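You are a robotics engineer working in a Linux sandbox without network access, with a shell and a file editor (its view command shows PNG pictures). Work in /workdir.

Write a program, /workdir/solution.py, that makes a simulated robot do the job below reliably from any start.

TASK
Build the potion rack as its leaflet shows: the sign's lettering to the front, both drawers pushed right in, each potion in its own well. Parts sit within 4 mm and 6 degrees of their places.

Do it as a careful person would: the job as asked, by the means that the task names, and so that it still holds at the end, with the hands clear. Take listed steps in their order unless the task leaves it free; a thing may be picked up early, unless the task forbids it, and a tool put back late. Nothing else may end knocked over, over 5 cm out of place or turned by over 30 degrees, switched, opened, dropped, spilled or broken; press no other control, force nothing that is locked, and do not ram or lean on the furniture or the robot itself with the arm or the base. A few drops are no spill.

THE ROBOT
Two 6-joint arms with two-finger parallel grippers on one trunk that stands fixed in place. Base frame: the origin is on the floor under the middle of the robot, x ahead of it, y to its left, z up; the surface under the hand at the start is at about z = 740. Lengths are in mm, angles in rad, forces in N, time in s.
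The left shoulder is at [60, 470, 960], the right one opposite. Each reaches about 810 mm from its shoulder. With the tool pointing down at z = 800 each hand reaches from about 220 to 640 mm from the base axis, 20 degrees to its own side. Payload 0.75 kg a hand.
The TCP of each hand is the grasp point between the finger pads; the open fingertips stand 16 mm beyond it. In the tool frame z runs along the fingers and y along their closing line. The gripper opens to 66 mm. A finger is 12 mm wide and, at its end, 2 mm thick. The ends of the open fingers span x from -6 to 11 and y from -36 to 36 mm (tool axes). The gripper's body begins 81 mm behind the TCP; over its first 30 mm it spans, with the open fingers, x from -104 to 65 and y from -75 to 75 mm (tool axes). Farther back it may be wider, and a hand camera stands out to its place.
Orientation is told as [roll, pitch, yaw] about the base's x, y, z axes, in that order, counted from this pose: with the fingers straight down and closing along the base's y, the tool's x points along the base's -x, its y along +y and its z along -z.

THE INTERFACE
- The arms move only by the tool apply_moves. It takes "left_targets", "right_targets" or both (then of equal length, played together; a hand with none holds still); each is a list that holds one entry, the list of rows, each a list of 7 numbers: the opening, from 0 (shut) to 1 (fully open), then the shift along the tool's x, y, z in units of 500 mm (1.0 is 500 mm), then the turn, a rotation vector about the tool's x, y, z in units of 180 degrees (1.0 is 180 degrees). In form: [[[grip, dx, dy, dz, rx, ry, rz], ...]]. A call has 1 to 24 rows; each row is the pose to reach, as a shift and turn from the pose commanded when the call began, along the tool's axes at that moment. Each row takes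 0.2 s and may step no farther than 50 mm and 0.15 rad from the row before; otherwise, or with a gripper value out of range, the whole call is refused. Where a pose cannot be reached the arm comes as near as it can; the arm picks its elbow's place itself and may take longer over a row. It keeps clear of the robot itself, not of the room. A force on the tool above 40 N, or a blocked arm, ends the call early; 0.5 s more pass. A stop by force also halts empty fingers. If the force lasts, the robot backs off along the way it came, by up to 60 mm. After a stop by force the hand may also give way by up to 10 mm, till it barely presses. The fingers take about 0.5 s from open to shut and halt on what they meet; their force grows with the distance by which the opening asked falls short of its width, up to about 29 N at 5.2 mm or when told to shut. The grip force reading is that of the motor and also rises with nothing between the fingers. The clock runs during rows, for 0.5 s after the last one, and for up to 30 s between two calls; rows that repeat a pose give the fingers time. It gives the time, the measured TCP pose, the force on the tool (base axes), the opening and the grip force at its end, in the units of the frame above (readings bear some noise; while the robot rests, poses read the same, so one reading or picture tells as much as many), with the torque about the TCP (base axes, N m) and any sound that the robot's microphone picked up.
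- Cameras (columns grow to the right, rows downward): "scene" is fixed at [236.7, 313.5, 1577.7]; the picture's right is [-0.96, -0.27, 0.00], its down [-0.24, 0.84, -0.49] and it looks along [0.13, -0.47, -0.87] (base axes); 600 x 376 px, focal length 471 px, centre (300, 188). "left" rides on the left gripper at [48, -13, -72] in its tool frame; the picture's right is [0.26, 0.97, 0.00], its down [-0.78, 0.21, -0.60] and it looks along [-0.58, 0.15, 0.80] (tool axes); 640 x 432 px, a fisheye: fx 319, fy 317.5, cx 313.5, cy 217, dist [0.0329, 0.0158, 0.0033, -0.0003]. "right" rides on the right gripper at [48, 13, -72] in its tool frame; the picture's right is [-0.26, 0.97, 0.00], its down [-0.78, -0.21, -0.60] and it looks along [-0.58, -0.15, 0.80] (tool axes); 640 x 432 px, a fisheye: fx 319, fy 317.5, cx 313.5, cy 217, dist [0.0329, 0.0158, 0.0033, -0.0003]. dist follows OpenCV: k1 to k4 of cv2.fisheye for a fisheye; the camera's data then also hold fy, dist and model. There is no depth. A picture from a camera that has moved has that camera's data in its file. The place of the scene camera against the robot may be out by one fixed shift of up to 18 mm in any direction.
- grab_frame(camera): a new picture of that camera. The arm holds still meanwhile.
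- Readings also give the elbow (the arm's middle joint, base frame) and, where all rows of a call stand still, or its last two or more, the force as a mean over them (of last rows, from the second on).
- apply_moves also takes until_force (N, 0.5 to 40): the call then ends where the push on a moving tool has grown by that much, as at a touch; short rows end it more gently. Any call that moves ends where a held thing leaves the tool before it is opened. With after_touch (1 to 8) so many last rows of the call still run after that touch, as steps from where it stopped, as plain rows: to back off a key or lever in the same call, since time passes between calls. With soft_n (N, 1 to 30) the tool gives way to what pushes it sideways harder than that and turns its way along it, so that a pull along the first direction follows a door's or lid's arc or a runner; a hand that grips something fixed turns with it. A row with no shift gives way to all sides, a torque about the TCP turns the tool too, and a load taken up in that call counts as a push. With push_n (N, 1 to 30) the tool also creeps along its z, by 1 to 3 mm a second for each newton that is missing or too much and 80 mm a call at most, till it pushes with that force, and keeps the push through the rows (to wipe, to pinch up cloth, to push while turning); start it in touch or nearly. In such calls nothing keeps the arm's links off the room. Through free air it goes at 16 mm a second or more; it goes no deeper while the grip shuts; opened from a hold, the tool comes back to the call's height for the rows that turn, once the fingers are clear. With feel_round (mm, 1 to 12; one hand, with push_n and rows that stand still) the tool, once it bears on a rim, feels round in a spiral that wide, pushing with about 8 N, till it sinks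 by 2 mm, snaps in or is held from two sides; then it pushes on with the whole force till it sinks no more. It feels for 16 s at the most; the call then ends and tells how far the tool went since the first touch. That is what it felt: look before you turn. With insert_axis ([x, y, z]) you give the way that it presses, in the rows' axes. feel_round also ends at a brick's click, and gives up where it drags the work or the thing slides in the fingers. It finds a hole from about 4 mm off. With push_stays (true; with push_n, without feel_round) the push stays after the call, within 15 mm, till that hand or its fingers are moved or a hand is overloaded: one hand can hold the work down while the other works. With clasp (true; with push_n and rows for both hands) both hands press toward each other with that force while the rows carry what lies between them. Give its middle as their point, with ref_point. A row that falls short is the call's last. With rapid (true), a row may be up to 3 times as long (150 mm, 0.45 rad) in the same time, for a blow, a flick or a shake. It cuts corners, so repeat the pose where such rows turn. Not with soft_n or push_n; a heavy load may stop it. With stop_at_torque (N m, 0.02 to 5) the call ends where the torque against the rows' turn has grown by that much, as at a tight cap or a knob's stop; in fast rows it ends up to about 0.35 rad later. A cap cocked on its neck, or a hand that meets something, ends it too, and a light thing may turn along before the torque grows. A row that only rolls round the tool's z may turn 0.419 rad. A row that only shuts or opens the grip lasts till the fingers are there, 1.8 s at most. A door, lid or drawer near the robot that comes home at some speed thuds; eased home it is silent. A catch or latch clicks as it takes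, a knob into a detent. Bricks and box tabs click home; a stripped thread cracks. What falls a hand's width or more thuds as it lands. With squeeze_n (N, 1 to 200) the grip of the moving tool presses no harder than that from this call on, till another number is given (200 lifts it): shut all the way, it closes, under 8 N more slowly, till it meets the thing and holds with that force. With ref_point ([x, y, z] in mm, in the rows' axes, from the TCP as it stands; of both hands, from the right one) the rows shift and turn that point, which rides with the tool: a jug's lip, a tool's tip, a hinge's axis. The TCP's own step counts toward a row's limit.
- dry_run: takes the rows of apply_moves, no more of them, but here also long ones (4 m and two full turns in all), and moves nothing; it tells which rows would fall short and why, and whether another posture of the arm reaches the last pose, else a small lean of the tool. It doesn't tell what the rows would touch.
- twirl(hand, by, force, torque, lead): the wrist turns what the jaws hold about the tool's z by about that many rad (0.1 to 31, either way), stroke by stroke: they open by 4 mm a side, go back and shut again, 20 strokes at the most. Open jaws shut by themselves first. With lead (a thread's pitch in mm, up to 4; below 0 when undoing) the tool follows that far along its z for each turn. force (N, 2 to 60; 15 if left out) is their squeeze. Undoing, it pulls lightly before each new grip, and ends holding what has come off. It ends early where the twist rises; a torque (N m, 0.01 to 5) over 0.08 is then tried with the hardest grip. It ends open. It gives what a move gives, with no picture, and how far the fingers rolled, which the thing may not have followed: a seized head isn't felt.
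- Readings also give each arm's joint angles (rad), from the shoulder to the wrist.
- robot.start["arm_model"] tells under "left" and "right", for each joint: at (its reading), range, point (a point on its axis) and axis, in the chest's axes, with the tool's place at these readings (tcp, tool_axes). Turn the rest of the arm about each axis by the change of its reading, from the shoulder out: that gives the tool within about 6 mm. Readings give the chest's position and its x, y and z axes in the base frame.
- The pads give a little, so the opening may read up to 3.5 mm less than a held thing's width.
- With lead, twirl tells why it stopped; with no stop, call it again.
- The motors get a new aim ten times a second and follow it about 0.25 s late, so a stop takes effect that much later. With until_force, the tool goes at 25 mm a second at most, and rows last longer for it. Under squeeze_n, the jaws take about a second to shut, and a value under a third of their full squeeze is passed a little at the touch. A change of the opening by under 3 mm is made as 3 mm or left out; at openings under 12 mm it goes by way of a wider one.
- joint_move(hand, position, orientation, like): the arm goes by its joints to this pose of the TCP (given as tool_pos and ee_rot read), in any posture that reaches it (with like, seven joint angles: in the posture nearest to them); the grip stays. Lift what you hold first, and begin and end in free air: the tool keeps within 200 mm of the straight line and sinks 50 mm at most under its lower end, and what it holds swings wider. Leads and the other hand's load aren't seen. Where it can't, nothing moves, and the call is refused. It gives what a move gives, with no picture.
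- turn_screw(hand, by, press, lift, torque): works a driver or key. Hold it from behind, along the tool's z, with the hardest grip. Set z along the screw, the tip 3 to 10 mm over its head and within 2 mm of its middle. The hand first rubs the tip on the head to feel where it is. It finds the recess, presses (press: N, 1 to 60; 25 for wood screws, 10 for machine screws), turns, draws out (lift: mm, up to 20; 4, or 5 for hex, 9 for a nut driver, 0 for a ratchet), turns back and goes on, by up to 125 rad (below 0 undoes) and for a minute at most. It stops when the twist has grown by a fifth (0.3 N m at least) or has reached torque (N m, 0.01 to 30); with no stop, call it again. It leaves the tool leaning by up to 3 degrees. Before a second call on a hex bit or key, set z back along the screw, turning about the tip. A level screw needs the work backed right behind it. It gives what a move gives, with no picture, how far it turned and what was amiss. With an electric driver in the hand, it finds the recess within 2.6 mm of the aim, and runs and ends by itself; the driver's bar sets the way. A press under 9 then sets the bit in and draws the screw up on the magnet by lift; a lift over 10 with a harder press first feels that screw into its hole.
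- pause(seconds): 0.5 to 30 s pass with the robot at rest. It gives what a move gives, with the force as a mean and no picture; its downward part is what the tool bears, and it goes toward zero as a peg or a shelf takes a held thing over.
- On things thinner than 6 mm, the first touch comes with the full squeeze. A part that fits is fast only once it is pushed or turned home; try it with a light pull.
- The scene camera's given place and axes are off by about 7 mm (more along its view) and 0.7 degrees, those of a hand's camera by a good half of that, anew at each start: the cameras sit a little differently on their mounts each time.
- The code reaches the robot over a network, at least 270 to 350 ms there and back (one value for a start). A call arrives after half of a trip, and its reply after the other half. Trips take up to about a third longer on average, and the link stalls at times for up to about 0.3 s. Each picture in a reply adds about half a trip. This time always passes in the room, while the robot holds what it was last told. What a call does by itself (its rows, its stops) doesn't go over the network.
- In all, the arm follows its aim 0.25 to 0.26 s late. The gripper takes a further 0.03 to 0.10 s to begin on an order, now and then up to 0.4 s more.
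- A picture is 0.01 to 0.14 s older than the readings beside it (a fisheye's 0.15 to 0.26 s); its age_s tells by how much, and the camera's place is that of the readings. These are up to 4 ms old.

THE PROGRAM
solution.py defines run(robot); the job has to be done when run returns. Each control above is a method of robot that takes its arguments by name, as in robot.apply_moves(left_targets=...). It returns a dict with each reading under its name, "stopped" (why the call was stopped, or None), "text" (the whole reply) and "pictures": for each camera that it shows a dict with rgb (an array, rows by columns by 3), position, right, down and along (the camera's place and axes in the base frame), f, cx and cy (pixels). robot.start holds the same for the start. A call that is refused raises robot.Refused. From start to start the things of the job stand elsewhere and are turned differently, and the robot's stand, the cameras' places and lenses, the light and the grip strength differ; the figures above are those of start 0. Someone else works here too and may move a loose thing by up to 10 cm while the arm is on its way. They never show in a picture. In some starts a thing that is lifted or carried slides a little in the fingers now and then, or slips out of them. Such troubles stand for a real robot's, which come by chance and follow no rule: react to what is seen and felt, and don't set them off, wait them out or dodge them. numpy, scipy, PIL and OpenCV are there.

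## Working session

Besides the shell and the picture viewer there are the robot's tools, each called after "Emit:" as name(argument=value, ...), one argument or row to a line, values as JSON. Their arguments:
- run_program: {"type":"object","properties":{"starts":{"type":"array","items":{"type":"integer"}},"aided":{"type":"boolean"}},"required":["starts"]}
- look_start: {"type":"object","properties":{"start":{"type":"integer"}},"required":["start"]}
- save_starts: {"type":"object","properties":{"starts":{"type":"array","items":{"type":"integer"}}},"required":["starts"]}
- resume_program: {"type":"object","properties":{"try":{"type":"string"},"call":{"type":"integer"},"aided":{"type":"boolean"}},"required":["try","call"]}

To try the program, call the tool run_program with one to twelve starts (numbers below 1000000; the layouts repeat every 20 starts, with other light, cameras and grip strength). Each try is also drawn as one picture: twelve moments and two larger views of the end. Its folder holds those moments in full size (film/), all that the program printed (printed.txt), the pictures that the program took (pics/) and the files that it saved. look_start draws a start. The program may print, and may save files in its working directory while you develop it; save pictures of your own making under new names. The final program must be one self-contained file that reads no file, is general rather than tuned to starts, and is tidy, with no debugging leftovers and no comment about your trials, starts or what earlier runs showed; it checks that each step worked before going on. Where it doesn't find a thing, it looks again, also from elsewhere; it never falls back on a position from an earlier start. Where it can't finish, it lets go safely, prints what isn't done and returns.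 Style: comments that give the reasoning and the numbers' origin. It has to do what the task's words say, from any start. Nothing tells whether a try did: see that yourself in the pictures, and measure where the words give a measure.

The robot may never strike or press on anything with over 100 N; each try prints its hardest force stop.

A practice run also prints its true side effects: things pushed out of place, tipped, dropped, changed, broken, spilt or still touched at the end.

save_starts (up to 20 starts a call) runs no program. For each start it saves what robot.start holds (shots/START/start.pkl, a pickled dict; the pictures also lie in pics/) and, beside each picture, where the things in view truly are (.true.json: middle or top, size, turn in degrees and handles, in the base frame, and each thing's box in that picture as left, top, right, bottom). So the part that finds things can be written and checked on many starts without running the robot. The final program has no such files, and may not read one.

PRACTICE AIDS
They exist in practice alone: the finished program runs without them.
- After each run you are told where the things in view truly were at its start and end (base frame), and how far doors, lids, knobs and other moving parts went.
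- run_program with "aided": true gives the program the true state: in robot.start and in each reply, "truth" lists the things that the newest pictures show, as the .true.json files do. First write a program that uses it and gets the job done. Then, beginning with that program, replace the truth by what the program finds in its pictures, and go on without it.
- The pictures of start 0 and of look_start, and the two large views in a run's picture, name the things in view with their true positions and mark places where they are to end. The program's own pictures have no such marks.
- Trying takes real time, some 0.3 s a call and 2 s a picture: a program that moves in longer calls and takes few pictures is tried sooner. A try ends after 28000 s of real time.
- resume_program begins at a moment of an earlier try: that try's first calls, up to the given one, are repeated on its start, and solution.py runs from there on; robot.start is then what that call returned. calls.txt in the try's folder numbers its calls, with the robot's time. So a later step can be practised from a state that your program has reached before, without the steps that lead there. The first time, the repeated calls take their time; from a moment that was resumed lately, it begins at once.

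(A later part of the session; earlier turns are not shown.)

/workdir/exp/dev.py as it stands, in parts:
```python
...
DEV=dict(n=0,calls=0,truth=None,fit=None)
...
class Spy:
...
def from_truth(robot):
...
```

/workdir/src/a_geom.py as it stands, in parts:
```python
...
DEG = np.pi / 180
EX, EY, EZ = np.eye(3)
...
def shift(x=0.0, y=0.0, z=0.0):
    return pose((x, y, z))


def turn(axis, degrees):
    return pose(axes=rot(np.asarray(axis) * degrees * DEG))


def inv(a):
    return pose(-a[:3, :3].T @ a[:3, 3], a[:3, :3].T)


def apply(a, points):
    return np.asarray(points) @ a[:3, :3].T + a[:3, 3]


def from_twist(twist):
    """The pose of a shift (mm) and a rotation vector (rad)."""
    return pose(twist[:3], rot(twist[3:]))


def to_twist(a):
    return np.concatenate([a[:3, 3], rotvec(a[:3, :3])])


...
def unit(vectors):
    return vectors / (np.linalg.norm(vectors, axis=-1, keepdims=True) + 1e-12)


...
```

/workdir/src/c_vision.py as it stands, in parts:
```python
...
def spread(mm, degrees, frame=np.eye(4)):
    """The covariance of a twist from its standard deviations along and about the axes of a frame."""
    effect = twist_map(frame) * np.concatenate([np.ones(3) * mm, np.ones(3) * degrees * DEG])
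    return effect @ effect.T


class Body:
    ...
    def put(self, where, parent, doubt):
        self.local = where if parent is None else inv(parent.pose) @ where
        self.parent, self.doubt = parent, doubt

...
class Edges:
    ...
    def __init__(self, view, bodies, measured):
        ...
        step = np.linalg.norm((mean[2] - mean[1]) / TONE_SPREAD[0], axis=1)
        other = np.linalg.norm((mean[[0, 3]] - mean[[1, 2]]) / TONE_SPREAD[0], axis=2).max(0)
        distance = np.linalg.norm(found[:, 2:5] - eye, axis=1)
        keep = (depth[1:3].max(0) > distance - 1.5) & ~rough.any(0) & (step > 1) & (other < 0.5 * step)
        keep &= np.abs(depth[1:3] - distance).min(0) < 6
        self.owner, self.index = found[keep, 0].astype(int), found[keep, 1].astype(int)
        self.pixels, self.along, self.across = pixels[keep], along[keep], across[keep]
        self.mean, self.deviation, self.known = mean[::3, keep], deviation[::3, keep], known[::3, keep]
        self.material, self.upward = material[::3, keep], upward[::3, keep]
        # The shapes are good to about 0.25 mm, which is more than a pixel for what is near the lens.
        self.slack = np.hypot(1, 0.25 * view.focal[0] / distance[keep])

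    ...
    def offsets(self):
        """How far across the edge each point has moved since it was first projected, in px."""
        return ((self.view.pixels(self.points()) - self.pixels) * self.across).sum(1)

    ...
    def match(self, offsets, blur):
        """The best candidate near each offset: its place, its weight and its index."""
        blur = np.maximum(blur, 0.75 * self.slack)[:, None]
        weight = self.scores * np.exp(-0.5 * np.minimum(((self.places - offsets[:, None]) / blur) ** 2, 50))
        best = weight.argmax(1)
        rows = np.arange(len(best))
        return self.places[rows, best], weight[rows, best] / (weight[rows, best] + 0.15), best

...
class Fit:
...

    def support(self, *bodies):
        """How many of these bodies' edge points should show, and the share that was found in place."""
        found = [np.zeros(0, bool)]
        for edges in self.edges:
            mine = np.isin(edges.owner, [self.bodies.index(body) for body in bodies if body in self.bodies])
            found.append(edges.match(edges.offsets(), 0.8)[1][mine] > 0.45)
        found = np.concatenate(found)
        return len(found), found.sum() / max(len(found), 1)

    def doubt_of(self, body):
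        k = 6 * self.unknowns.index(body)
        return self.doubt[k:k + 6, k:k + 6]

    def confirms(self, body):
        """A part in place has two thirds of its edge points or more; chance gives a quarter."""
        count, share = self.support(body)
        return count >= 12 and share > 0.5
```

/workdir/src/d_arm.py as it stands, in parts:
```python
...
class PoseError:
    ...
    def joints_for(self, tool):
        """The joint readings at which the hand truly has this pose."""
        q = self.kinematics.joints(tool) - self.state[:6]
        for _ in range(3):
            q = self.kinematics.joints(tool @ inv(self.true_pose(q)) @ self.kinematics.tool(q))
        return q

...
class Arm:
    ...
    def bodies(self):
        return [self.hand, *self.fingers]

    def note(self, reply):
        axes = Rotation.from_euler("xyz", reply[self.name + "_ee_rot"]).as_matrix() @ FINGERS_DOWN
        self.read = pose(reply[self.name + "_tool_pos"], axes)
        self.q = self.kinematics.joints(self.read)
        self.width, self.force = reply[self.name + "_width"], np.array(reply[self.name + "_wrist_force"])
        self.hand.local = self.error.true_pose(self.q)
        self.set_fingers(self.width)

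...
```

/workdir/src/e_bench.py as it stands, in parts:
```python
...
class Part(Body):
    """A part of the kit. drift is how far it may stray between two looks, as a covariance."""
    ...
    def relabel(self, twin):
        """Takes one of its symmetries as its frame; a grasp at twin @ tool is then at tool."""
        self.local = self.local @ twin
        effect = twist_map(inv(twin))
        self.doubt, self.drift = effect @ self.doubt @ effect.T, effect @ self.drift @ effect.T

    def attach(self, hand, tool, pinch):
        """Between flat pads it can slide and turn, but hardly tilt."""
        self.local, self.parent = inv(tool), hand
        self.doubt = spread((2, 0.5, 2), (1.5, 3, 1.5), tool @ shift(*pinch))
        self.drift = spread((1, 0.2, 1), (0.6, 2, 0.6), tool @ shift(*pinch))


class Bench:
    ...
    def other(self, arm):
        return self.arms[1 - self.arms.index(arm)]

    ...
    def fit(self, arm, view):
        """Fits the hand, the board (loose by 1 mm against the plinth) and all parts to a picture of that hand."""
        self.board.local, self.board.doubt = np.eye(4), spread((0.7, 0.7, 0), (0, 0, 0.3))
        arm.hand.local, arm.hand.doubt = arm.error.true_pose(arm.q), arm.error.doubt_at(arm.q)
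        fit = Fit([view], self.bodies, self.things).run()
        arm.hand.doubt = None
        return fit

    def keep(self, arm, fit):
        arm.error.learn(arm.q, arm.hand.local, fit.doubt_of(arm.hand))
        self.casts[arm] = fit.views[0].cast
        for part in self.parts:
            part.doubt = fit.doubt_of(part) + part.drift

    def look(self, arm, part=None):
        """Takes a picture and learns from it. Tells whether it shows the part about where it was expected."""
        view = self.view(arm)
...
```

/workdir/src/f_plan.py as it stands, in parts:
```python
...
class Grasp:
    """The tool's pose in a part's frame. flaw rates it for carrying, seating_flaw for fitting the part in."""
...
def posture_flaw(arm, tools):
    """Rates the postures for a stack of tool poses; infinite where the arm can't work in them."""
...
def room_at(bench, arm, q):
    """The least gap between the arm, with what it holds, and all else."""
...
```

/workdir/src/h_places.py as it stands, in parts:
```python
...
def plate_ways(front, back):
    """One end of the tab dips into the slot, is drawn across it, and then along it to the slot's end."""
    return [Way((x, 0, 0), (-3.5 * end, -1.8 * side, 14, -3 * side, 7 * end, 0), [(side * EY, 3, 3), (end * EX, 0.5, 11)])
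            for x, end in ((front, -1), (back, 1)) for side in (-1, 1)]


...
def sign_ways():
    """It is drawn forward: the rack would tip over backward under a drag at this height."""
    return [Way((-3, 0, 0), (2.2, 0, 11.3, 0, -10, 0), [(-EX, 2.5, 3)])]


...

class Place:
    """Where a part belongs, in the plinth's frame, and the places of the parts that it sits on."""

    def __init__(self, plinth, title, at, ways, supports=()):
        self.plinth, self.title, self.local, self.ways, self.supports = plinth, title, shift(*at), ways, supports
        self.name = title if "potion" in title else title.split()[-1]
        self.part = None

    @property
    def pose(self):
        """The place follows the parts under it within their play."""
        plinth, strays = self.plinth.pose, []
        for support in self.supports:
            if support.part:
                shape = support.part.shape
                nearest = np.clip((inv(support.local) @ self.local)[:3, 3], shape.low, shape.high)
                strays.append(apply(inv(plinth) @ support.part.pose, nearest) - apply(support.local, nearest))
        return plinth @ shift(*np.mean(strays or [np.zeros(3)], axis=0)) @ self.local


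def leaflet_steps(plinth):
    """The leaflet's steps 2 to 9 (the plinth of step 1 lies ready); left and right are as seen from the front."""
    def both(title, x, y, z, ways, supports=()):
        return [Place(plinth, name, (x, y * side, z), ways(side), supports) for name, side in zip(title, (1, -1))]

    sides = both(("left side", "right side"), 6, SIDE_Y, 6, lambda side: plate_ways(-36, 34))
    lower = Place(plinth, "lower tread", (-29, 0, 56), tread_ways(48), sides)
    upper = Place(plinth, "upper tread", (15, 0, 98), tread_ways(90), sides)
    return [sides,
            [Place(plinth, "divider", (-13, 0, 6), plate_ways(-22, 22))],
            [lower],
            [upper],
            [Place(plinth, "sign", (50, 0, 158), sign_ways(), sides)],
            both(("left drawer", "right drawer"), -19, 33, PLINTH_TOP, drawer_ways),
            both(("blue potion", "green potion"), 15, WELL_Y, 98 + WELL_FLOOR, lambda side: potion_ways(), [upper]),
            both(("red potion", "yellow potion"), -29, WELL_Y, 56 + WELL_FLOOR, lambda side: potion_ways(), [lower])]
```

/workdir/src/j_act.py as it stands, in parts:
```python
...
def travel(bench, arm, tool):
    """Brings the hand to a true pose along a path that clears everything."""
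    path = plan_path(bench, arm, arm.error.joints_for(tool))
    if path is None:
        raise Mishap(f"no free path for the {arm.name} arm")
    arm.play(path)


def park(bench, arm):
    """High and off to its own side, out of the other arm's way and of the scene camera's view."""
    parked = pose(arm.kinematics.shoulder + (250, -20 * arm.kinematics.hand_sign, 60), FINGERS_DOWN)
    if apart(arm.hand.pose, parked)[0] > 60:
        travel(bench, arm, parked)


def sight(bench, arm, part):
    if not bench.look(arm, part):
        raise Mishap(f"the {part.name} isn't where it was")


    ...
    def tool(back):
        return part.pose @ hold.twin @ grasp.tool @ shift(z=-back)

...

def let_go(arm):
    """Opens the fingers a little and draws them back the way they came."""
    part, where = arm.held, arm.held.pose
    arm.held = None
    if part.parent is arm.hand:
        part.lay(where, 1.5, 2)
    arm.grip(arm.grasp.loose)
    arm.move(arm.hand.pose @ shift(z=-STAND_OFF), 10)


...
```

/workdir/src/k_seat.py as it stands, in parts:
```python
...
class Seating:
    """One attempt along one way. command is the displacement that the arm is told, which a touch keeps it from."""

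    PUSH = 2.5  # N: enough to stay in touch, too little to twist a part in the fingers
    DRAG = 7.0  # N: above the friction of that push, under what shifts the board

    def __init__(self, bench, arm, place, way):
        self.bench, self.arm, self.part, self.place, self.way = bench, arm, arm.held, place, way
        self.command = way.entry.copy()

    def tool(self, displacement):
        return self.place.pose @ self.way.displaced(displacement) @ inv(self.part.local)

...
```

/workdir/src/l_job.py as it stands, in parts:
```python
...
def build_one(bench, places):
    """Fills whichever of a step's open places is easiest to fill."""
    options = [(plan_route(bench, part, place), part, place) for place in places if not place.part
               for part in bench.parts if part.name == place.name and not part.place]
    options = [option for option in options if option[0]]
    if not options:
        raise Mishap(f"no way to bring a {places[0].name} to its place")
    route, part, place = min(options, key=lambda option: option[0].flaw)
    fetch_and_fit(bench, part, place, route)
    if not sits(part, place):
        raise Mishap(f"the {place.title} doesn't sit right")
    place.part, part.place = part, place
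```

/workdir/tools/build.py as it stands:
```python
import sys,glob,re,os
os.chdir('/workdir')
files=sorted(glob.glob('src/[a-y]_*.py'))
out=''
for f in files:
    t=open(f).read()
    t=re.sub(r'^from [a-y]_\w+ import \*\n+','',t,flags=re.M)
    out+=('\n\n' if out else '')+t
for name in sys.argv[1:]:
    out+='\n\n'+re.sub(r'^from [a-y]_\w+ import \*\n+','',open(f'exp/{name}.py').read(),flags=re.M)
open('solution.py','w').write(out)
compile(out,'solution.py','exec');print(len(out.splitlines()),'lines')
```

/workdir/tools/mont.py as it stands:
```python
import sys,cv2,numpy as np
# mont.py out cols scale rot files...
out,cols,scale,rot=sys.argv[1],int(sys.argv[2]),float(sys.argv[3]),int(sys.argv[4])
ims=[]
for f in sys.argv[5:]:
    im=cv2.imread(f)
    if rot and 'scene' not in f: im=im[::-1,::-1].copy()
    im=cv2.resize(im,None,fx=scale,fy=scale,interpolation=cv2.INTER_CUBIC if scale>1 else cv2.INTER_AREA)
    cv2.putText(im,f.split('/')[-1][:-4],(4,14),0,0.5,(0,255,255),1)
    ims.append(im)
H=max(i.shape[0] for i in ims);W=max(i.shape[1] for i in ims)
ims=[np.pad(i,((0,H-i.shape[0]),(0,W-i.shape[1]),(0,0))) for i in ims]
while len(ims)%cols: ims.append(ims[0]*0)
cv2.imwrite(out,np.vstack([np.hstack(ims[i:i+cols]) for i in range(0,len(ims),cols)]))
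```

View /workdir/tmp/m.png

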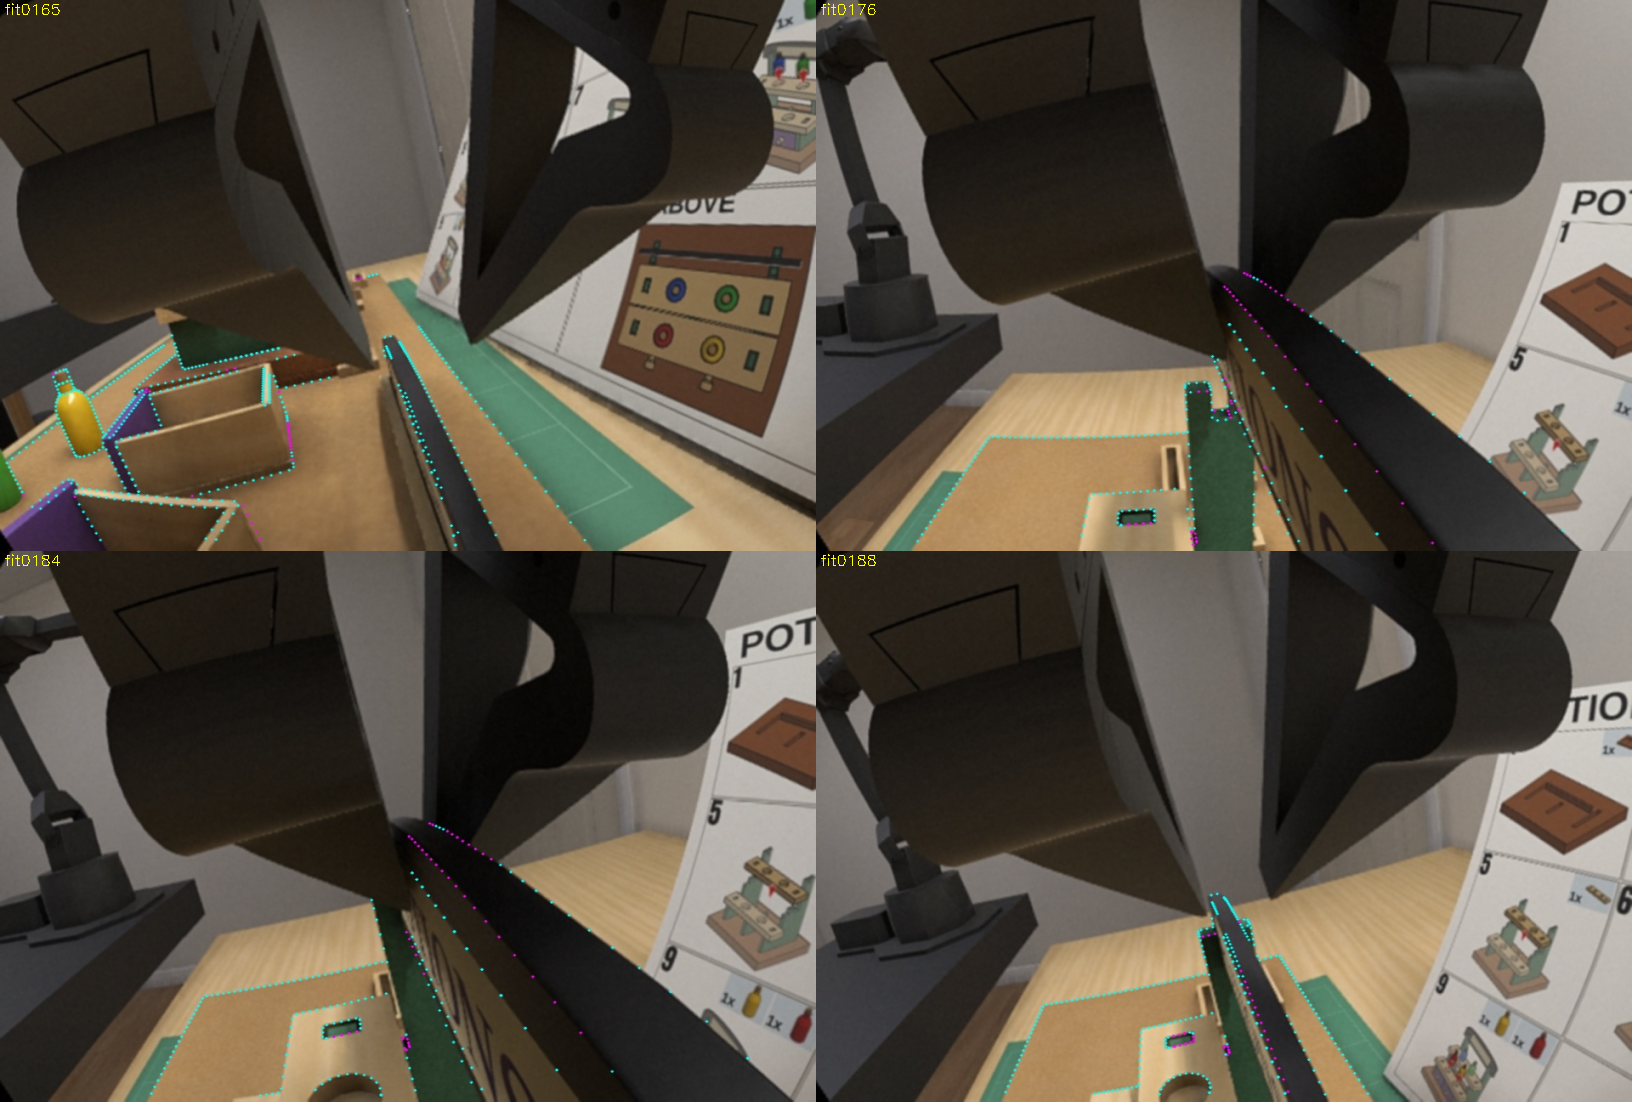

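```bash
cd /workdir
python3 - <<'E'
p='/workdir/src/j_act.py';t=open(p).read()
t=t.replace('''def sight(bench, arm, part):''','''def viewpoint(bench, arm, target, direction, distance):
    """The rating and the tool's pose for a view of the target from about that direction and distance."""
    random = np.random.default_rng(0)
    directions = unit(unit(np.asarray(direction, float)) + random.normal(0, 0.25, (60, 3)) * np.linspace(0, 1.5, 60)[:, None])
    cameras = []
    for along in directions:
        right = unit(np.cross(along, (0.1, 1, 0)))
        camera = pose(target - along * distance, np.column_stack([right, np.cross(along, right), along]))
        cameras += [camera @ turn(EZ, roll) for roll in range(0, 360, 20)]
    # The fingers fill the lower half of the picture, so the target is put 15 degrees above the middle.
    tools = np.array(cameras) @ turn(EX, -15) @ inv(arm.camera.local)
    flaws = posture_flaw(arm, tools) + 10 * (1 - np.array(cameras)[:, :3, 2] @ directions[0])
    for k in np.argsort(flaws)[:40]:
        if flaws[k] < np.inf and room_at(bench, arm, arm.error.joints_for(tools[k])) > 22:
            return flaws[k], tools[k]
    return np.inf, None


def sight(bench, arm, part):''')
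open(p,'w').write(t)

p='/workdir/src/h_places.py';t=open(p).read()
t=t.replace('''[(side * EY, 3, 3), (end * EX, 0.5, 11)])
''','''[(side * EY, 3, 3), (end * EX, 0, wedged)])
''').replace('''    """One end of the tab dips into the slot, is drawn across it, and then along it to the slot's end."""
''','''    """One end of the tab dips into the slot, is drawn across it, and then along it to the slot's end."""
    wedged = (back - front) * np.sin(7 * DEG) + 2  # any deeper, and the whole tab must be in the slot
''')
t=t.replace('''class Place:
    """Where a part belongs, in the plinth's frame, and the places of the parts that it sits on."""
''','''# How far each kind of part can be from its place while it sits in it: mm along and degrees about x, y and z.
PLAYS = {"side": (0.4, 0.4, 0.1, 3.5, 0.3, 0.7), "divider": (0.4, 0.4, 0.1, 3.5, 0.3, 1), "tread": (0.8, 5, 0.5, 0.4, 1, 0.7),
         "sign": (1.2, 8, 0.5, 0.4, 4, 0.8), "drawer": (0.8, 1, 0.2, 0.3, 0.3, 1.5), "potion": (1.5, 3, 0.5, 2, 2, 0.1)}


class Place:
    """Where a part belongs, in the plinth's frame, and the places of the parts that it sits on."""
''')
t=t.replace("        self.part = None\n","        self.play, self.part = np.multiply(PLAYS[title.split()[-1]], (1, 1, 1, DEG, DEG, DEG)), None\n")
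t=t.replace("(50, 0, 158)","(50, 0, 150)").replace("(2.2, 0, 11.3, 0, -10, 0)","(2.2, 0, 19.3, 0, -10, 0)")
open(p,'w').write(t)

p='/workdir/src/e_bench.py';t=open(p).read()
t=t.replace('''        """Takes one of its symmetries as its frame; a grasp at twin @ tool is then at tool."""''','''        """Takes as its frame another one in which it looks the same."""''')
t=t.replace('''    def attach(self''','''    def keep_to_place(self):
        """A part that has been built in can only be within its play; that makes it a landmark, too."""
        home, play = self.place.plinth.pose @ self.place.local, self.place.play
        stray = np.clip(to_twist(inv(home) @ self.pose), -play, play)
        self.put(home @ from_twist(stray), None, np.diag(play / 2.5) ** 2)

    def attach(self''')
t=t.replace('''            part.doubt = fit.doubt_of(part) + part.drift
''','''            part.doubt = fit.doubt_of(part) + part.drift
            if part.place:
                part.keep_to_place()
''')
open(p,'w').write(t)

p='/workdir/src/k_seat.py';t=open(p).read()
t=t.replace("DRAG = 7.0  # N: above the friction of that push, under what shifts the board","DRAG = 4.0  # N: above the friction of that push, well under the 10 N that shift the board")
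t=t.replace('''            let_go(arm)
            sight(bench, arm, part)
            return
''','''            let_go(arm)
            # Its place guides it sideways. How deep it has gone and how it leans is for the picture to tell.
            guide = np.where(np.abs(way.inward), 2, place.play[:3] / 2 + 0.2)
            part.put(place.pose @ shift(*way.end[:3]), None, spread(guide, (1.5, 1.5, 0.5 if way.inward[2] else 1.5)))
            sight(bench, arm, part)
            return
''')
open(p,'w').write(t)
p='/workdir/src/l_job.py';t=open(p).read()
t=t.replace("    place.part, part.place = part, place\n","    place.part, part.place = part, place\n    part.keep_to_place()\n")
open(p,'w').write(t)
E
cat >> exp/dev.py <<'E'
def checkpoint(b,steps):
    idx=lambda x,l:None if x is None else l.index(x)
    S=dict(start={k:v for k,v in b.robot.start.items()},plinth=b.plinth.local,casts=[b.casts.get(a) for a in b.arms],calls=DEV['calls'],
      arms=[dict(err=(a.error.state,a.error.doubt,a.error.last),cam=a.camera.local,v={k:getattr(a,k) for k in('aim','aim_is_exact','heading','trim','opening')},held=idx(a.held,b.parts),grasp=a.grasp and (a.grasp.tool,a.grasp.width,a.grasp.flaw,a.grasp.seating_flaw)) for a in b.arms],
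      parts=[(p.name,p.local,idx(p.parent,[a.hand for a in b.arms]),p.doubt,p.drift,p.place and p.place.title) for p in b.parts])
    pickle.dump(S,open(f'state{DEV["calls"]}.pkl','wb'))
def restore(robot,path):
    S=pickle.load(open(path,'rb'));now=robot.start;robot.start=S['start'];b=Bench(robot);DEV['calls']=S['calls']
    b.plinth.local=S['plinth'];steps=leaflet_steps(b.plinth);places={p.title:p for s in steps for p in s}
    for n,l,par,d,dr,t in S['parts']:
        p=Part(n);p.local,p.parent,p.doubt,p.drift=l,None if par is None else b.arms[par].hand,d,dr;b.parts.append(p)
        if t: p.place=places[t];places[t].part=p
    for a,s,c in zip(b.arms,S['arms'],S['casts']):
        a.error.state,a.error.doubt,a.error.last=s['err'];a.camera.local=s['cam'];a.__dict__.update(s['v']);a.note(now)
        if c is not None: b.casts[a]=c
        a.held=None if s['held'] is None else b.parts[s['held']];a.grasp=s['grasp'] and Grasp(*s['grasp'])
    return b,steps
E
cat > exp/all1.py <<'E'
RESUME=None
def run(robot):
    t0=time.time();robot=Spy(robot)
    if RESUME: b,steps=restore(robot,RESUME)
    else: b=from_truth(robot);steps=leaflet_steps(b.plinth)
    try:
        for places in steps:
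            while not all(p.part for p in places):
                checkpoint(b,steps);print('== checkpoint',DEV['calls']);build_one(b,places)
    except Mishap as e: print('MISHAP',e)
    print('real',time.time()-t0)
E
cat > exp/signlook.py <<'E'
_seat=seat
def seat(b,part,hold,place):
    if part.name=='sign':
        arm=hold.arm;o=b.other(arm)
        travel(b,arm,shift(-150,0,60)@place.pose@inv(part.local));sight(b,arm,part)
        o.opening=66
        for d,tg in (((1,-.3,-.1),(0,66,5)),((1,-.3,.3),(0,66,5)),((1,-.8,0),(0,30,15))):
            fl,T=viewpoint(b,o,apply(part.pose,tg),d,130);print('view',fl)
            if T is not None:
                travel(b,o,T);part.doubt=part.doubt+spread(3,1);b.look(o,part)
                pickle.dump((o.camera.pose,part.pose,DEV['reply']['pictures'][o.name]),open(f'sign{DEV["calls"]}.pkl','wb'))
        park(b,o);part.doubt=part.doubt+spread(3,1)
    _seat(b,part,hold,place)
E
./py tools/build.py dev signlook all1
```

```text
1853 lines
```

Emit:
run_program(
  starts=[7],
  aided=true,
)

```text
start 7: the program ran to its end; ended at 294 s after 158 calls; force stops 0; side effects: pr sign is still touched; picture: runs/012_start7/film.png
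truly, at the start (base frame, mm): stepped side middle [518.0, 276.0, 831.0], turned 0.0 degrees; bottle tread middle [378.0, 245.0, 756.0], turned -90.0 degrees; herb drawer middle [422.0, -151.0, 766.0], turned -80.0 degrees; stepped side middle [458.0, 264.0, 831.0], turned -180.0 degrees; bottle tread middle [300.0, 245.0, 756.0], turned -90.0 degrees; herb drawer middle [422.0, -248.0, 766.0], turned -105.0 degrees; drawer divider middle [488.0, 168.0, 773.0], turned -90.0 degrees; potions sign middle [521.0, -202.0, 769.0], turned -90.0 degrees; red potion middle [328.0, -227.0, 774.0], turned -90.0 degrees; yellow potion middle [328.0, -115.0, 774.0], turned -90.0 degrees; blue potion middle [303.0, -283.0, 774.0], turned -90.0 degrees; green potion middle [303.0, -171.0, 774.0], turned -90.0 degrees; potion rack plinth middle [428.0, 20.0, 764.0], turned -90.0 degrees; potion rack board middle [403.0, 20.0, 750.0], turned -90.0 degrees; potion rack leaflet middle [687.0, -77.0, 873.0], turned -84.0 degrees
truly, at the end (base frame, mm): stepped side middle [433.0, 86.0, 837.0], turned -90.0 degrees; bottle tread middle [398.0, 20.0, 812.0], turned -90.0 degrees; herb drawer middle [422.0, -151.0, 766.0], turned -80.0 degrees; stepped side middle [433.0, -46.0, 837.0], turned -90.0 degrees; bottle tread middle [442.0, 20.0, 854.0], turned 90.0 degrees; herb drawer middle [422.0, -248.0, 766.0], turned -105.0 degrees; potions sign middle [519.0, -202.0, 802.0], turned -90.0 degrees; red potion middle [328.0, -227.0, 774.0], turned -90.0 degrees; yellow potion middle [328.0, -115.0, 774.0], turned -90.0 degrees; blue potion middle [303.0, -283.0, 774.0], turned -90.0 degrees; green potion middle [303.0, -171.0, 774.0], turned -90.0 degrees; potion rack leaflet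 middle [687.0, -77.0, 873.0], turned -84.0 degrees; potion rack plinth middle [427.0, 20.0, 764.0], turned -90.0 degrees; tea towel middle [548.0, -453.0, 760.0], its own corners [[541.0, -586.0, 741.0], [607.0, -471.0, 742.0], [491.0, -348.0, 741.0], [520.0, -538.0, 759.0]], 23% lying open; potion rack board middle [403.0, 20.0, 750.0], turned -90.0 degrees
 cmd[-2.   1.3 12.6  0.  -7.   0. ] now[-2.  -0.3 13.1 -0.4 -7.1  0. ] F[ 0.2  0.3 12.3] depth -0.5
    sweep (array([-0., -1., -0.]), 6.794117647058823, 4) [-2.  -0.3 13.1 -0.4 -7.1  0. ]
      lean135 cmd[-2.  -0.7 12.6  0.  -7.   0. ] now[-2.  -0.4 13.1 -0.4 -7.1  0. ] F[-3.   4.5 11.1] depth -0.5
      lean136 cmd[-2.  -2.7 12.6  0.  -7.   0. ] now[-1.7 -2.1 13.1 -0.5 -7.1 -0.1] F[-3.5  4.7 10.5] depth -0.5
      lean137 cmd[-2.  -4.7 12.6  0.  -7.   0. ] now[-1.9 -4.1 13.3 -0.5 -7.  -0.1] F[-2.5  4.4 12.1] depth -0.7
      lean138 cmd[-2.  -6.7 12.6  0.  -7.   0. ] now[-1.4 -5.8 13.4 -0.5 -7.  -0.1] F[-3.6  4.4 11.4] depth -0.8
      lean139 cmd[-2.  -8.7 12.6  0.  -7.   0. ] now[-1.7 -6.4 13.3 -0.5 -6.9 -0. ] F[-2.9  6.2 12.3] depth -0.7
      lean140 cmd[ -2.  -10.7  12.6   0.   -7.    0. ] now[-1.3 -7.8 13.1 -0.4 -6.9  0. ] F[-4.1  8.1 11.3] depth -0.5
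    sweep (array([1., 0., 0.]), 1.5, 4) [-1.3 -7.8 13.1 -0.4 -6.9  0. ]
      lean141 cmd[  0.  -10.7  12.6   0.   -7.    0. ] now[-0.2 -6.9  8.6  0.1 -6.6  0.4] F[-2.8  4.6  8.3] depth 4.0
   look142 l ok=True rack=46,0.98 hand[ 0.8 -0.4 -0.   0.  -0.1 -0. ] tread=140,0.89 w=41.2 at[ 14.9  -5.8 106.5   3.8  -6.6   0.7] err[1.1 0.7 1.4] side:29,0.41
      lean143 cmd[  0.  -10.7   6.1   0.   -2.5   0. ] now[ 0.5 -6.7  1.6  0.4 -2.4  0.3] F[-3.   6.5  8.4] depth 11.0
      lean144 cmd[ 0.   0.   1.2  0.  -2.5  0. ] now[ 0.2 -2.3  1.1 -0.5 -2.5  0.4] F[ 3.9 -2.7 15.4] depth 11.5
   look145 l ok=True rack=57,0.93 hand[ 0.3  0.3 -0.   0.   0.1 -0. ] tread=146,0.83 w=41.2 at[15.8 -1.8 99.5 -0.  -1.9  0.1] err[1.6 0.2 0.5]
      lean146 cmd[ 0.4 -1.8  1.5 -0.  -1.9  0.1] now[ 0.5 -2.7  1.4 -0.4 -2.   0.3] F[ 0.2  1.6 10.8] depth 11.2
    seating -> True [ 0.5 -2.7  1.4 -0.4 -2.   0.3]
   look149 l ok=True rack=93,0.97 hand[ 0.2  0.5 -0.6 -0.   0.  -0.1] tread=138,0.90 at[15.4  0.1 99.  -0.2  0.2  0.2] err[1.4 0.1 1. ]
== checkpoint 149
[149] pick_up sign R 0.3 p[ 0 0 27] z[-0 5 -9] cam[-0 -9 -5] str496
   look152 r ok=True rack=57,0.96 hand[ 8.2  2.4 -0.4 -0.6 -0.7  0.1] sign=32,0.84 at[  93.6 -222.9   -0.2    0.1    1.6    0.2] err[ 1.1 -0.9 -0.2]
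   look154 r ok=True rack=43,0.95 hand[-0.6 -0.5 -0.   0.1 -0.  -0.1] sign=108,0.94 at[  93.4 -223.2   -0.3    0.1    1.9    0.1] err[ 1.  -1.2 -0.3]
   look158 r ok=False rack=0,0.00 hand[-0.1  0.9 -0.2 -0.1 -0.1  0. ] sign=71,0.46 w=4.8 at[  91.2 -223.    32.1   -0.1    2.2    0.3] err[ 1.  -0.9 -0.9]
MISHAP the sign isn't where it was
real 182.97665429115295
```

```bash
cd /workdir/runs/012_start7; grep -c . printed.txt; grep -E "look|seating|==|\[" printed.txt | grep -v lean | grep -v sweep | cut -c1-200 | head -70;  ../../py ../../tools/mont.py ../../tmp/m.png 2 0.85 0 fit0154.jpg fit0158.jpg fit0142.jpg fit0149.jpg
```

```text
114
left (949, np.float64(0.9093782929399368)) [ 0.7 -1.3 -2.1  0.7 -1.7  0.6]
right (1295, np.float64(0.9505791505791505)) [ 5.8  5.5 -5.5 -4.2  1.2 -0.2]
== checkpoint 2
[2] pick_up side L 0.7 p[-22  0 38] z[ 0 -9 -5] cam[-0 5 -9] str403
   look6 l ok=True rack=90,0.88 hand[ 4.2 -3.5 -0.3  0.3 -0.  -0.1] side=86,0.92 at[ 30.1 244.5  -0.1   0.2   0.1 -89.9] err[-0.   0.3 -0.1]
   look8 l ok=True rack=76,0.93 hand[-0.3 -0.1  0.5  0.   0.1  0. ] side=53,0.91 at[ 30.1 244.4  -0.2   0.3   0.1 -89.9] err[-0.   0.1 -0.2]
   look12 l ok=True rack=92,0.92 hand[-0.1  0.1 -0.1  0.1 -0.2 -0.1] side=45,0.78 w=6.9 at[ 27.8 243.5  32.6  -0.2   0.  -90.3] err[-0.  -0.3  0.6]
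[12] seat right side L 0.2 p[-22  0 38] z[ 9 0 -5] cam[-5 0 -9] str547 pivot[-36.   0.   0.] entry[ 3.5  1.8 14.   3.  -7.   0. ]
   look16 l ok=True rack=217,0.96 hand[-1.7 -2.8 -1.7  0.3 -0.2 -0. ] side=63,0.84 w=6.9 at[  7.2 -67.2  43.8   2.6  -7.    0.1] err[0.2 0.1 0.1]
   look18 l ok=True rack=212,0.97 hand[ 0.5 -0.1 -0.3 -0.   0.1 -0. ] side=64,0.73 w=6.9 at[  7.6 -64.3  28.5   2.5  -6.7   0.2] err[1.1 0.1 0.9]
   look26 l ok=True rack=156,0.99 hand[-0.2 -0.7  0.1 -0.   0.1 -0. ] side=46,0.63 w=6.9 at[  8.  -65.5  13.4   2.6  -6.7  -0.2] err[ 1.4 -0.3 -0.2]
   look29 l ok=True rack=197,0.96 hand[ 0.1 -0.1  0.2 -0.  -0.  -0.1] side=40,0.62 w=6.9 at[  7.  -66.2   6.1   0.4  -0.4  -0.1] err[ 1.4 -0.7  0.1]
    seating -> True [ 1.3 -0.6 -0.1  0.2 -0.4 -0.2]
   look33 l ok=True rack=247,0.96 hand[-1.   0.2 -0.6  0.1  0.1  0. ] side=82,0.80 at[  6.1 -66.1   5.7   0.3   0.3   0.1] err[ 0.5 -0.5 -0.3]
== checkpoint 33
[33] pick_up side L 0.3 p[-22  0 38] z[ 0  3 -10] cam[ 0 10 3] str535
   look36 l ok=True rack=91,1.00 hand[-0.8 -0.7  0.6  0.5 -0.   0. ] side=73,0.79 at[ 90.3 256.7  -0.1  -0.1  -0.2  89.9] err[ 0.1  0.6 -0.1]
   look38 l ok=True rack=38,1.00 hand[ 0.1 -0.   0.3  0.  -0.1 -0. ] side=82,0.70 at[ 90.2 256.7  -0.1  -0.1  -0.1  89.9] err[ 0.1  0.6 -0.1]
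   look42 l ok=True rack=14,1.00 hand[ 0.1 -0.1 -0.1  0.  -0.   0. ] side=71,0.48 w=6.9 at[ 89.2 257.7  31.9   0.1  -0.   89.9] err[ 0.3  0.6 -0.1]
[42] seat left side L 0.0 p[-22  0 38] z[ 3  0 -10] cam[10 0 3] str484 pivot[-36.   0.   0.] entry[ 3.5  1.8 14.   3.  -7.   0. ]
   look45 l ok=True rack=125,0.82 hand[-0.4  1.1 -0.3 -0.1 -0.6 -0.1] side=86,0.69 w=6.9 at[ 6.2 67.  42.6  3.2 -6.1 -0.1] err[ 0.4 -0.5  0. ]
   look47 l ok=True rack=125,0.86 hand[ 0.1  0.  -0.1  0.  -0.1  0. ] side=86,0.69 w=6.9 at[10.6 67.8 31.9  3.2 -7.2 -0. ] err[ 0.3 -0.8  0.1]
   look56 l ok=True rack=109,0.85 hand[ 0.1  0.8 -0.1  0.  -0.  -0. ] side=71,0.55 w=6.9 at[ 6.5 66.6 12.9  3.9 -6.7  0.2] err[ 0.9 -1.  -0.9]
   look59 l ok=True rack=113,0.81 hand[-0.1 -0.2  0.2 -0.   0.   0. ] side=66,0.61 w=6.9 at[ 5.3 66.   5.5  0.3  0.3 -0.3] err[ 0.8 -0.4 -0.5]
    seating -> True [-0.4 -0.  -0.4  0.2  0.2 -0.2]
   look63 l ok=True rack=152,0.84 hand[ 0.9 -0.6 -0.6 -0.   0.   0. ] side=91,0.69 at[ 5.9 66.2  5.9  0.2  0.1 -0.2] err[ 0.1 -0.1 -0.1]
== checkpoint 63
[63] pick_up divider L 1.2 p[-24  0 34] z[ 7 0 -7] cam[-7 0 -7] str398
   look66 l ok=True rack=88,0.91 hand[-0.  -0.9 -0.4 -0.   0.1 -0. ] divider=56,0.80 at[ 60.5 148.1  -0.2   0.1   0.1   0. ] err[0.5 0.  0.3]
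   look68 l ok=True rack=62,0.94 hand[ 0.3 -0.3  0.1  0.   0.   0. ] divider=58,0.86 at[ 60.6 148.   -0.2   0.2   0.1   0.1] err[ 0.6 -0.1  0.3]
   look72 l ok=True rack=61,0.93 hand[ 0.   0.3 -0.1 -0.1 -0.1  0. ] divider=58,0.83 w=6.8 at[ 63.4 147.4  36.8   0.2  -0.2   0.2] err[1.3 0.3 0.3]
[72] seat divider L 0.3 p[-24  0 34] z[ 7 0 -7] cam[-7 0 -7] str487 pivot[-22.   0.   0.] entry[ 3.5  1.8 14.   3.  -7.   0. ]
   look75 l ok=True rack=148,0.94 hand[-0.8 -1.1 -0.1  0.1  0.3 -0.1] divider=60,0.75 w=6.8 at[-9.1  1.4 42.4  3.  -6.8 -0.2] err[ 2.  -0.9 -0.4]
   look77 l ok=True rack=148,0.95 hand[-0.  -0.1 -0.2  0.  -0.  -0. ] divider=60,0.62 w=6.8 at[-9.8  2.8 27.6  3.1 -6.6 -0. ] err[ 2.4 -0.5 -0.1]
   look83 l ok=True rack=98,0.81 hand[ 0.  -0.1 -0.  -0.   0.   0.1] divider=42,0.71 w=6.8 at[-11.2   0.4  15.    3.   -6.9  -0.3] err[ 1.9  0.1 -0.7]
   look86 l ok=True rack=77,0.84 hand[-0.1 -0.1 -0.2  0.1 -0.   0. ] divider=40,0.68 w=6.8 at[-10.8  -0.2   6.4   0.6  -0.9  -0.7] err[ 2.8 -0.5 -0.1] side:21,0.38
    seating -> True [ 2.3 -0.1  0.3  0.6 -1.  -0.7]
   look90 l ok=True rack=135,0.93 hand[-0.7  0.2 -0.2 -0.2  0.  -0.1] divider=66,0.82 at[-12.9  -0.1   6.2   0.1   0.1  -0.2] err[ 1.1 -0.1 -0.3]
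== checkpoint 90
[90] pick_up tread L 1.3 p[ 0 20 8] z[ 0  0 -10] cam[-0 10 0] str381
   look93 l ok=True rack=144,0.99 hand[-0.6  0.2 -0.   0.3 -0.2  0.1] tread=173,1.00 at[-49.9 225.2   0.2   0.1  -0.1   0.1] err[0.1 0.2 0.2]
   look95 l ok=True rack=109,1.00 hand[-0.1 -0.2 -0.1  0.  -0.1  0. ] tread=169,1.00 at[-49.9 225.3   0.3  -0.   -0.    0.1] err[0.1 0.3 0.3]
   look99 l ok=True rack=72,0.97 hand[ 0.   0.2 -0.1  0.   0.1 -0.1] tread=167,0.98 w=41.4 at[-50.2 225.9  34.1  -0.    0.   -0.5] err[-0.2 -0.1  0.1]
[99] seat lower tread L 1.0 p[ 0 20 8] z[ 0 -0 -10] cam[ 0 10 -0] str555 pivot[0. 0. 0.] entry[-2.   1.3 12.6  0.  -7.   0. ]
   look102 l ok=True rack=80,0.94 hand[-0.3  0.6 -1.   0.3 -0.5 -0. ] tread=166,0.98 w=41.4 at[-31.5   1.9  86.2  -0.1  -6.5   0.1] err[-0.3  0.9  1.1]
   look104 l ok=True rack=76,0.89 hand[ 0.  -0.2  0.1  0.   0.   0. ] tread=163,0.97 w=41.4 at[-29.2   3.   74.2   0.5  -7.1   0.2] err[-0.1  0.9  1.1]
   look109 l ok=True rack=95,0.92 hand[-1.   0.3  0.5 -0.   0.   0. ] tread=168,0.99 w=41.4 at[-29.4   2.5  64.1   0.3  -7.2   0. ] err[ 0.7 -0.5  1.1]
   look112 l ok=True rack=101,0.93 hand[-0.1  0.3 -0.2  0.2  0.   0. ] tread=165,0.92 w=41.4 at[-29.2   1.9  57.6  -0.2  -2.8   0.1] err[ 0.4 -0.   0.6]
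    seating -> True [-0.4  0.4  1.7 -0.1 -3.1 -0. ]
   look116 l ok=True rack=141,0.92 hand[ 0.1  0.8 -0.3 -0.1  0.  -0. ] tread=172,0.96 at[-29.2   0.8  56.8  -0.1  -0.2  -0. ] err[ 0.8 -0.1  0.8]
== checkpoint 116
[116] pick_up tread L 1.4 p[0 0 8] z[ -0  3 -10] cam[ 0 -10 -3] str366
   look119 l ok=True rack=39,1.00 hand[-0.3  0.1 -0.9 -0.1 -0.   0.3] tread=154,1.00 at[-128.3  225.1    0.3   -0.1    0.1   -0.2] err[-0.3  0.1  0.3]
   look121 l ok=True rack=29,0.97 hand[ 0.4  0.3 -0.3 -0.   0.1  0.1] tread=152,0.91 at[-128.3  225.3    0.3    0.     0.    -0.2] err[-0.3  0.3  0.3]
   look125 l ok=True rack=18,1.00 hand[-0.1 -0.1 -0.   0.  -0.  -0.1] tread=154,0.79 w=41.2 at[-127.1  224.7   36.3   -0.3   -0.4    0.1] err[-1.2 -0.3  0.3]
[125] seat upper tread L -0.0 p[0 0 8] z[ -0 -3 -10] cam[ 0 10 -3] str563 pivot[0. 0. 0.] entry[-2.   1.3 12.6  0.  -7.   0. ]
   look129 l ok=True rack=57,0.86 hand[-0.6  2.2 -0.   0.4 -0.3 -0.1] tread=138,0.91 w=41.2 at[ 14.6   2.7 127.    0.5  -6.2  -0.2] err[ 0.8 -0.4  1. ]
   look131 l ok=True rack=52,1.00 hand[-0.1 -0.1  0.   0.  -0.   0.1] tread=147,0.87 w=41.2 at[ 14.6   1.1 119.2  -0.2  -6.9  -0.1] err[ 1.7 -0.9  1.2]
   look142 l ok=True rack=46,0.98 hand[ 0.8 -0.4 -0.   0.  -0.1 -0. ] tread=140,0.89 w=41.2 at[ 14.9  -5.8 106.5   3.8  -6.6   0.7] err[1.1 0.7 1.4] side:29,0.41
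   look145 l ok=True rack=57,0.93 hand[ 0.3  0.3 -0.   0.   0.1 -0. ] tread=146,0.83 w=41.2 at[15.8 -1.8 99.5 -0.  -1.9  0.1] err[1.6 0.2 0.5]
    seating -> True [ 0.5 -2.7  1.4 -0.4 -2.   0.3]
   look149 l ok=True rack=93,0.97 hand[ 0.2  0.5 -0.6 -0.   0.  -0.1] tread=138,0.90 at[15.4  0.1 99.  -0.2  0.2  0.2] err[1.4 0.1 1. ]
== checkpoint 149
[149] pick_up sign R 0.3 p[ 0 0 27] z[-0 5 -9] cam[-0 -9 -5] str496
   look152 r ok=True rack=57,0.96 hand[ 8.2  2.4 -0.4 -0.6 -0.7  0.1] sign=32,0.84 at[  93.6 -222.9   -0.2    0.1    1.6    0.2] err[ 1.1 -0.9 -0.2]
   look154 r ok=True rack=43,0.95 hand[-0.6 -0.5 -0.   0.1 -0.  -0.1] sign=108,0.94 at[  93.4 -223.2   -0.3    0.1    1.9    0.1] err[ 1.  -1.2 -0.3]
   look158 r ok=False rack=0,0.00 hand[-0.1  0.9 -0.2 -0.1 -0.1  0. ] sign=71,0.46 w=4.8 at[  91.2 -223.    32.1   -0.1    2.2    0.3] err[ 1.  -0.9 -0.9]
```

View /workdir/tmp/m.png

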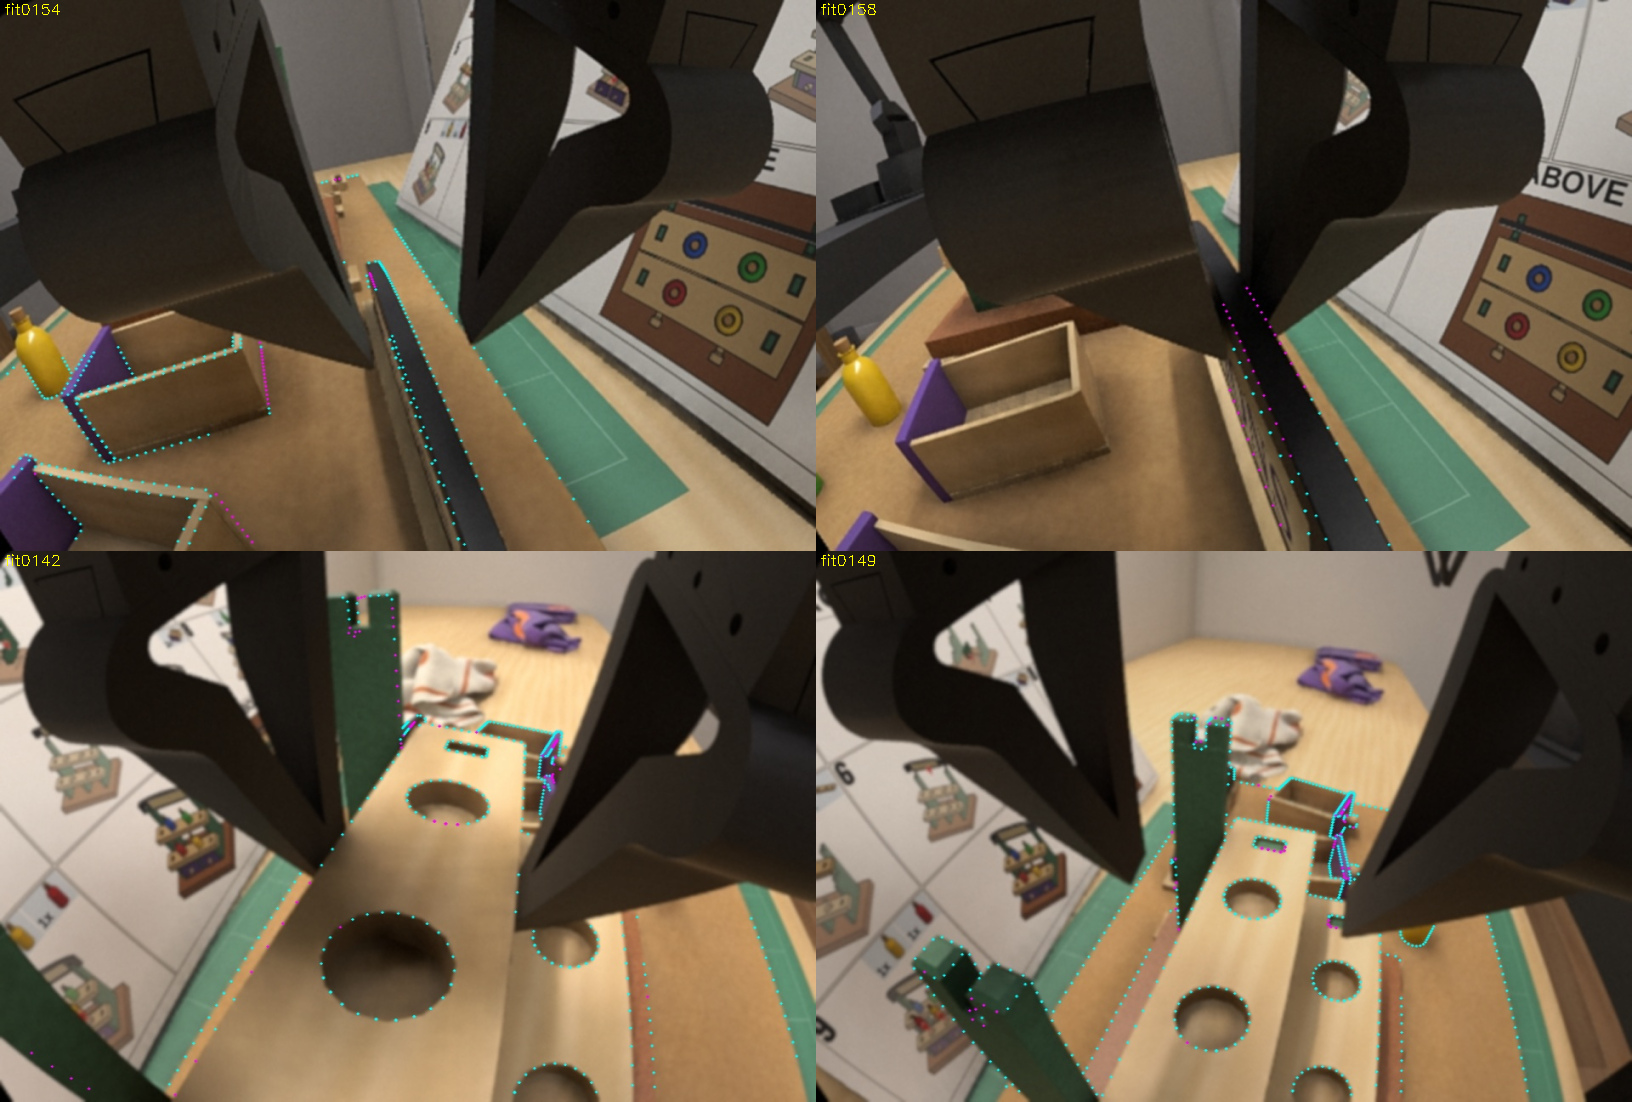

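```bash
cd /workdir && python3 - <<'E'
p='/workdir/src/c_vision.py';t=open(p).read()
t=t.replace('''        self.material, self.upward = material[::3, keep], upward[::3, keep]
''','''        self.material, self.upward, self.contrast = material[::3, keep], upward[::3, keep], step[keep]
''')
a=t.index("    def support(self");b=t.index("    def doubt_of")
t=t[:a]+'''    def support(self, *bodies):
        """How many of these bodies' edge points should show, and the share that was found. Faint ones count less."""
        expected = found = 0.0
        for edges in self.edges:
            mine = np.isin(edges.owner, [self.bodies.index(body) for body in bodies if body in self.bodies])
            weight = mine * np.minimum(edges.contrast / 4, 1) ** 2
            expected += weight.sum()
            found += weight @ (edges.match(edges.offsets(), 0.8)[1] > 0.45)
        return round(expected), found / max(expected, 1)

'''+t[b:]
t=t.replace("return count >= 12 and share > 0.5","return count >= 10 and share > 0.45")
open(p,'w').write(t)
E
sed -i "s#^RESUME=.*#RESUME='/workdir/runs/012_start7/state149.pkl'#" exp/all1.py; ./py tools/build.py dev signlook all1
```

```text
1854 lines
```

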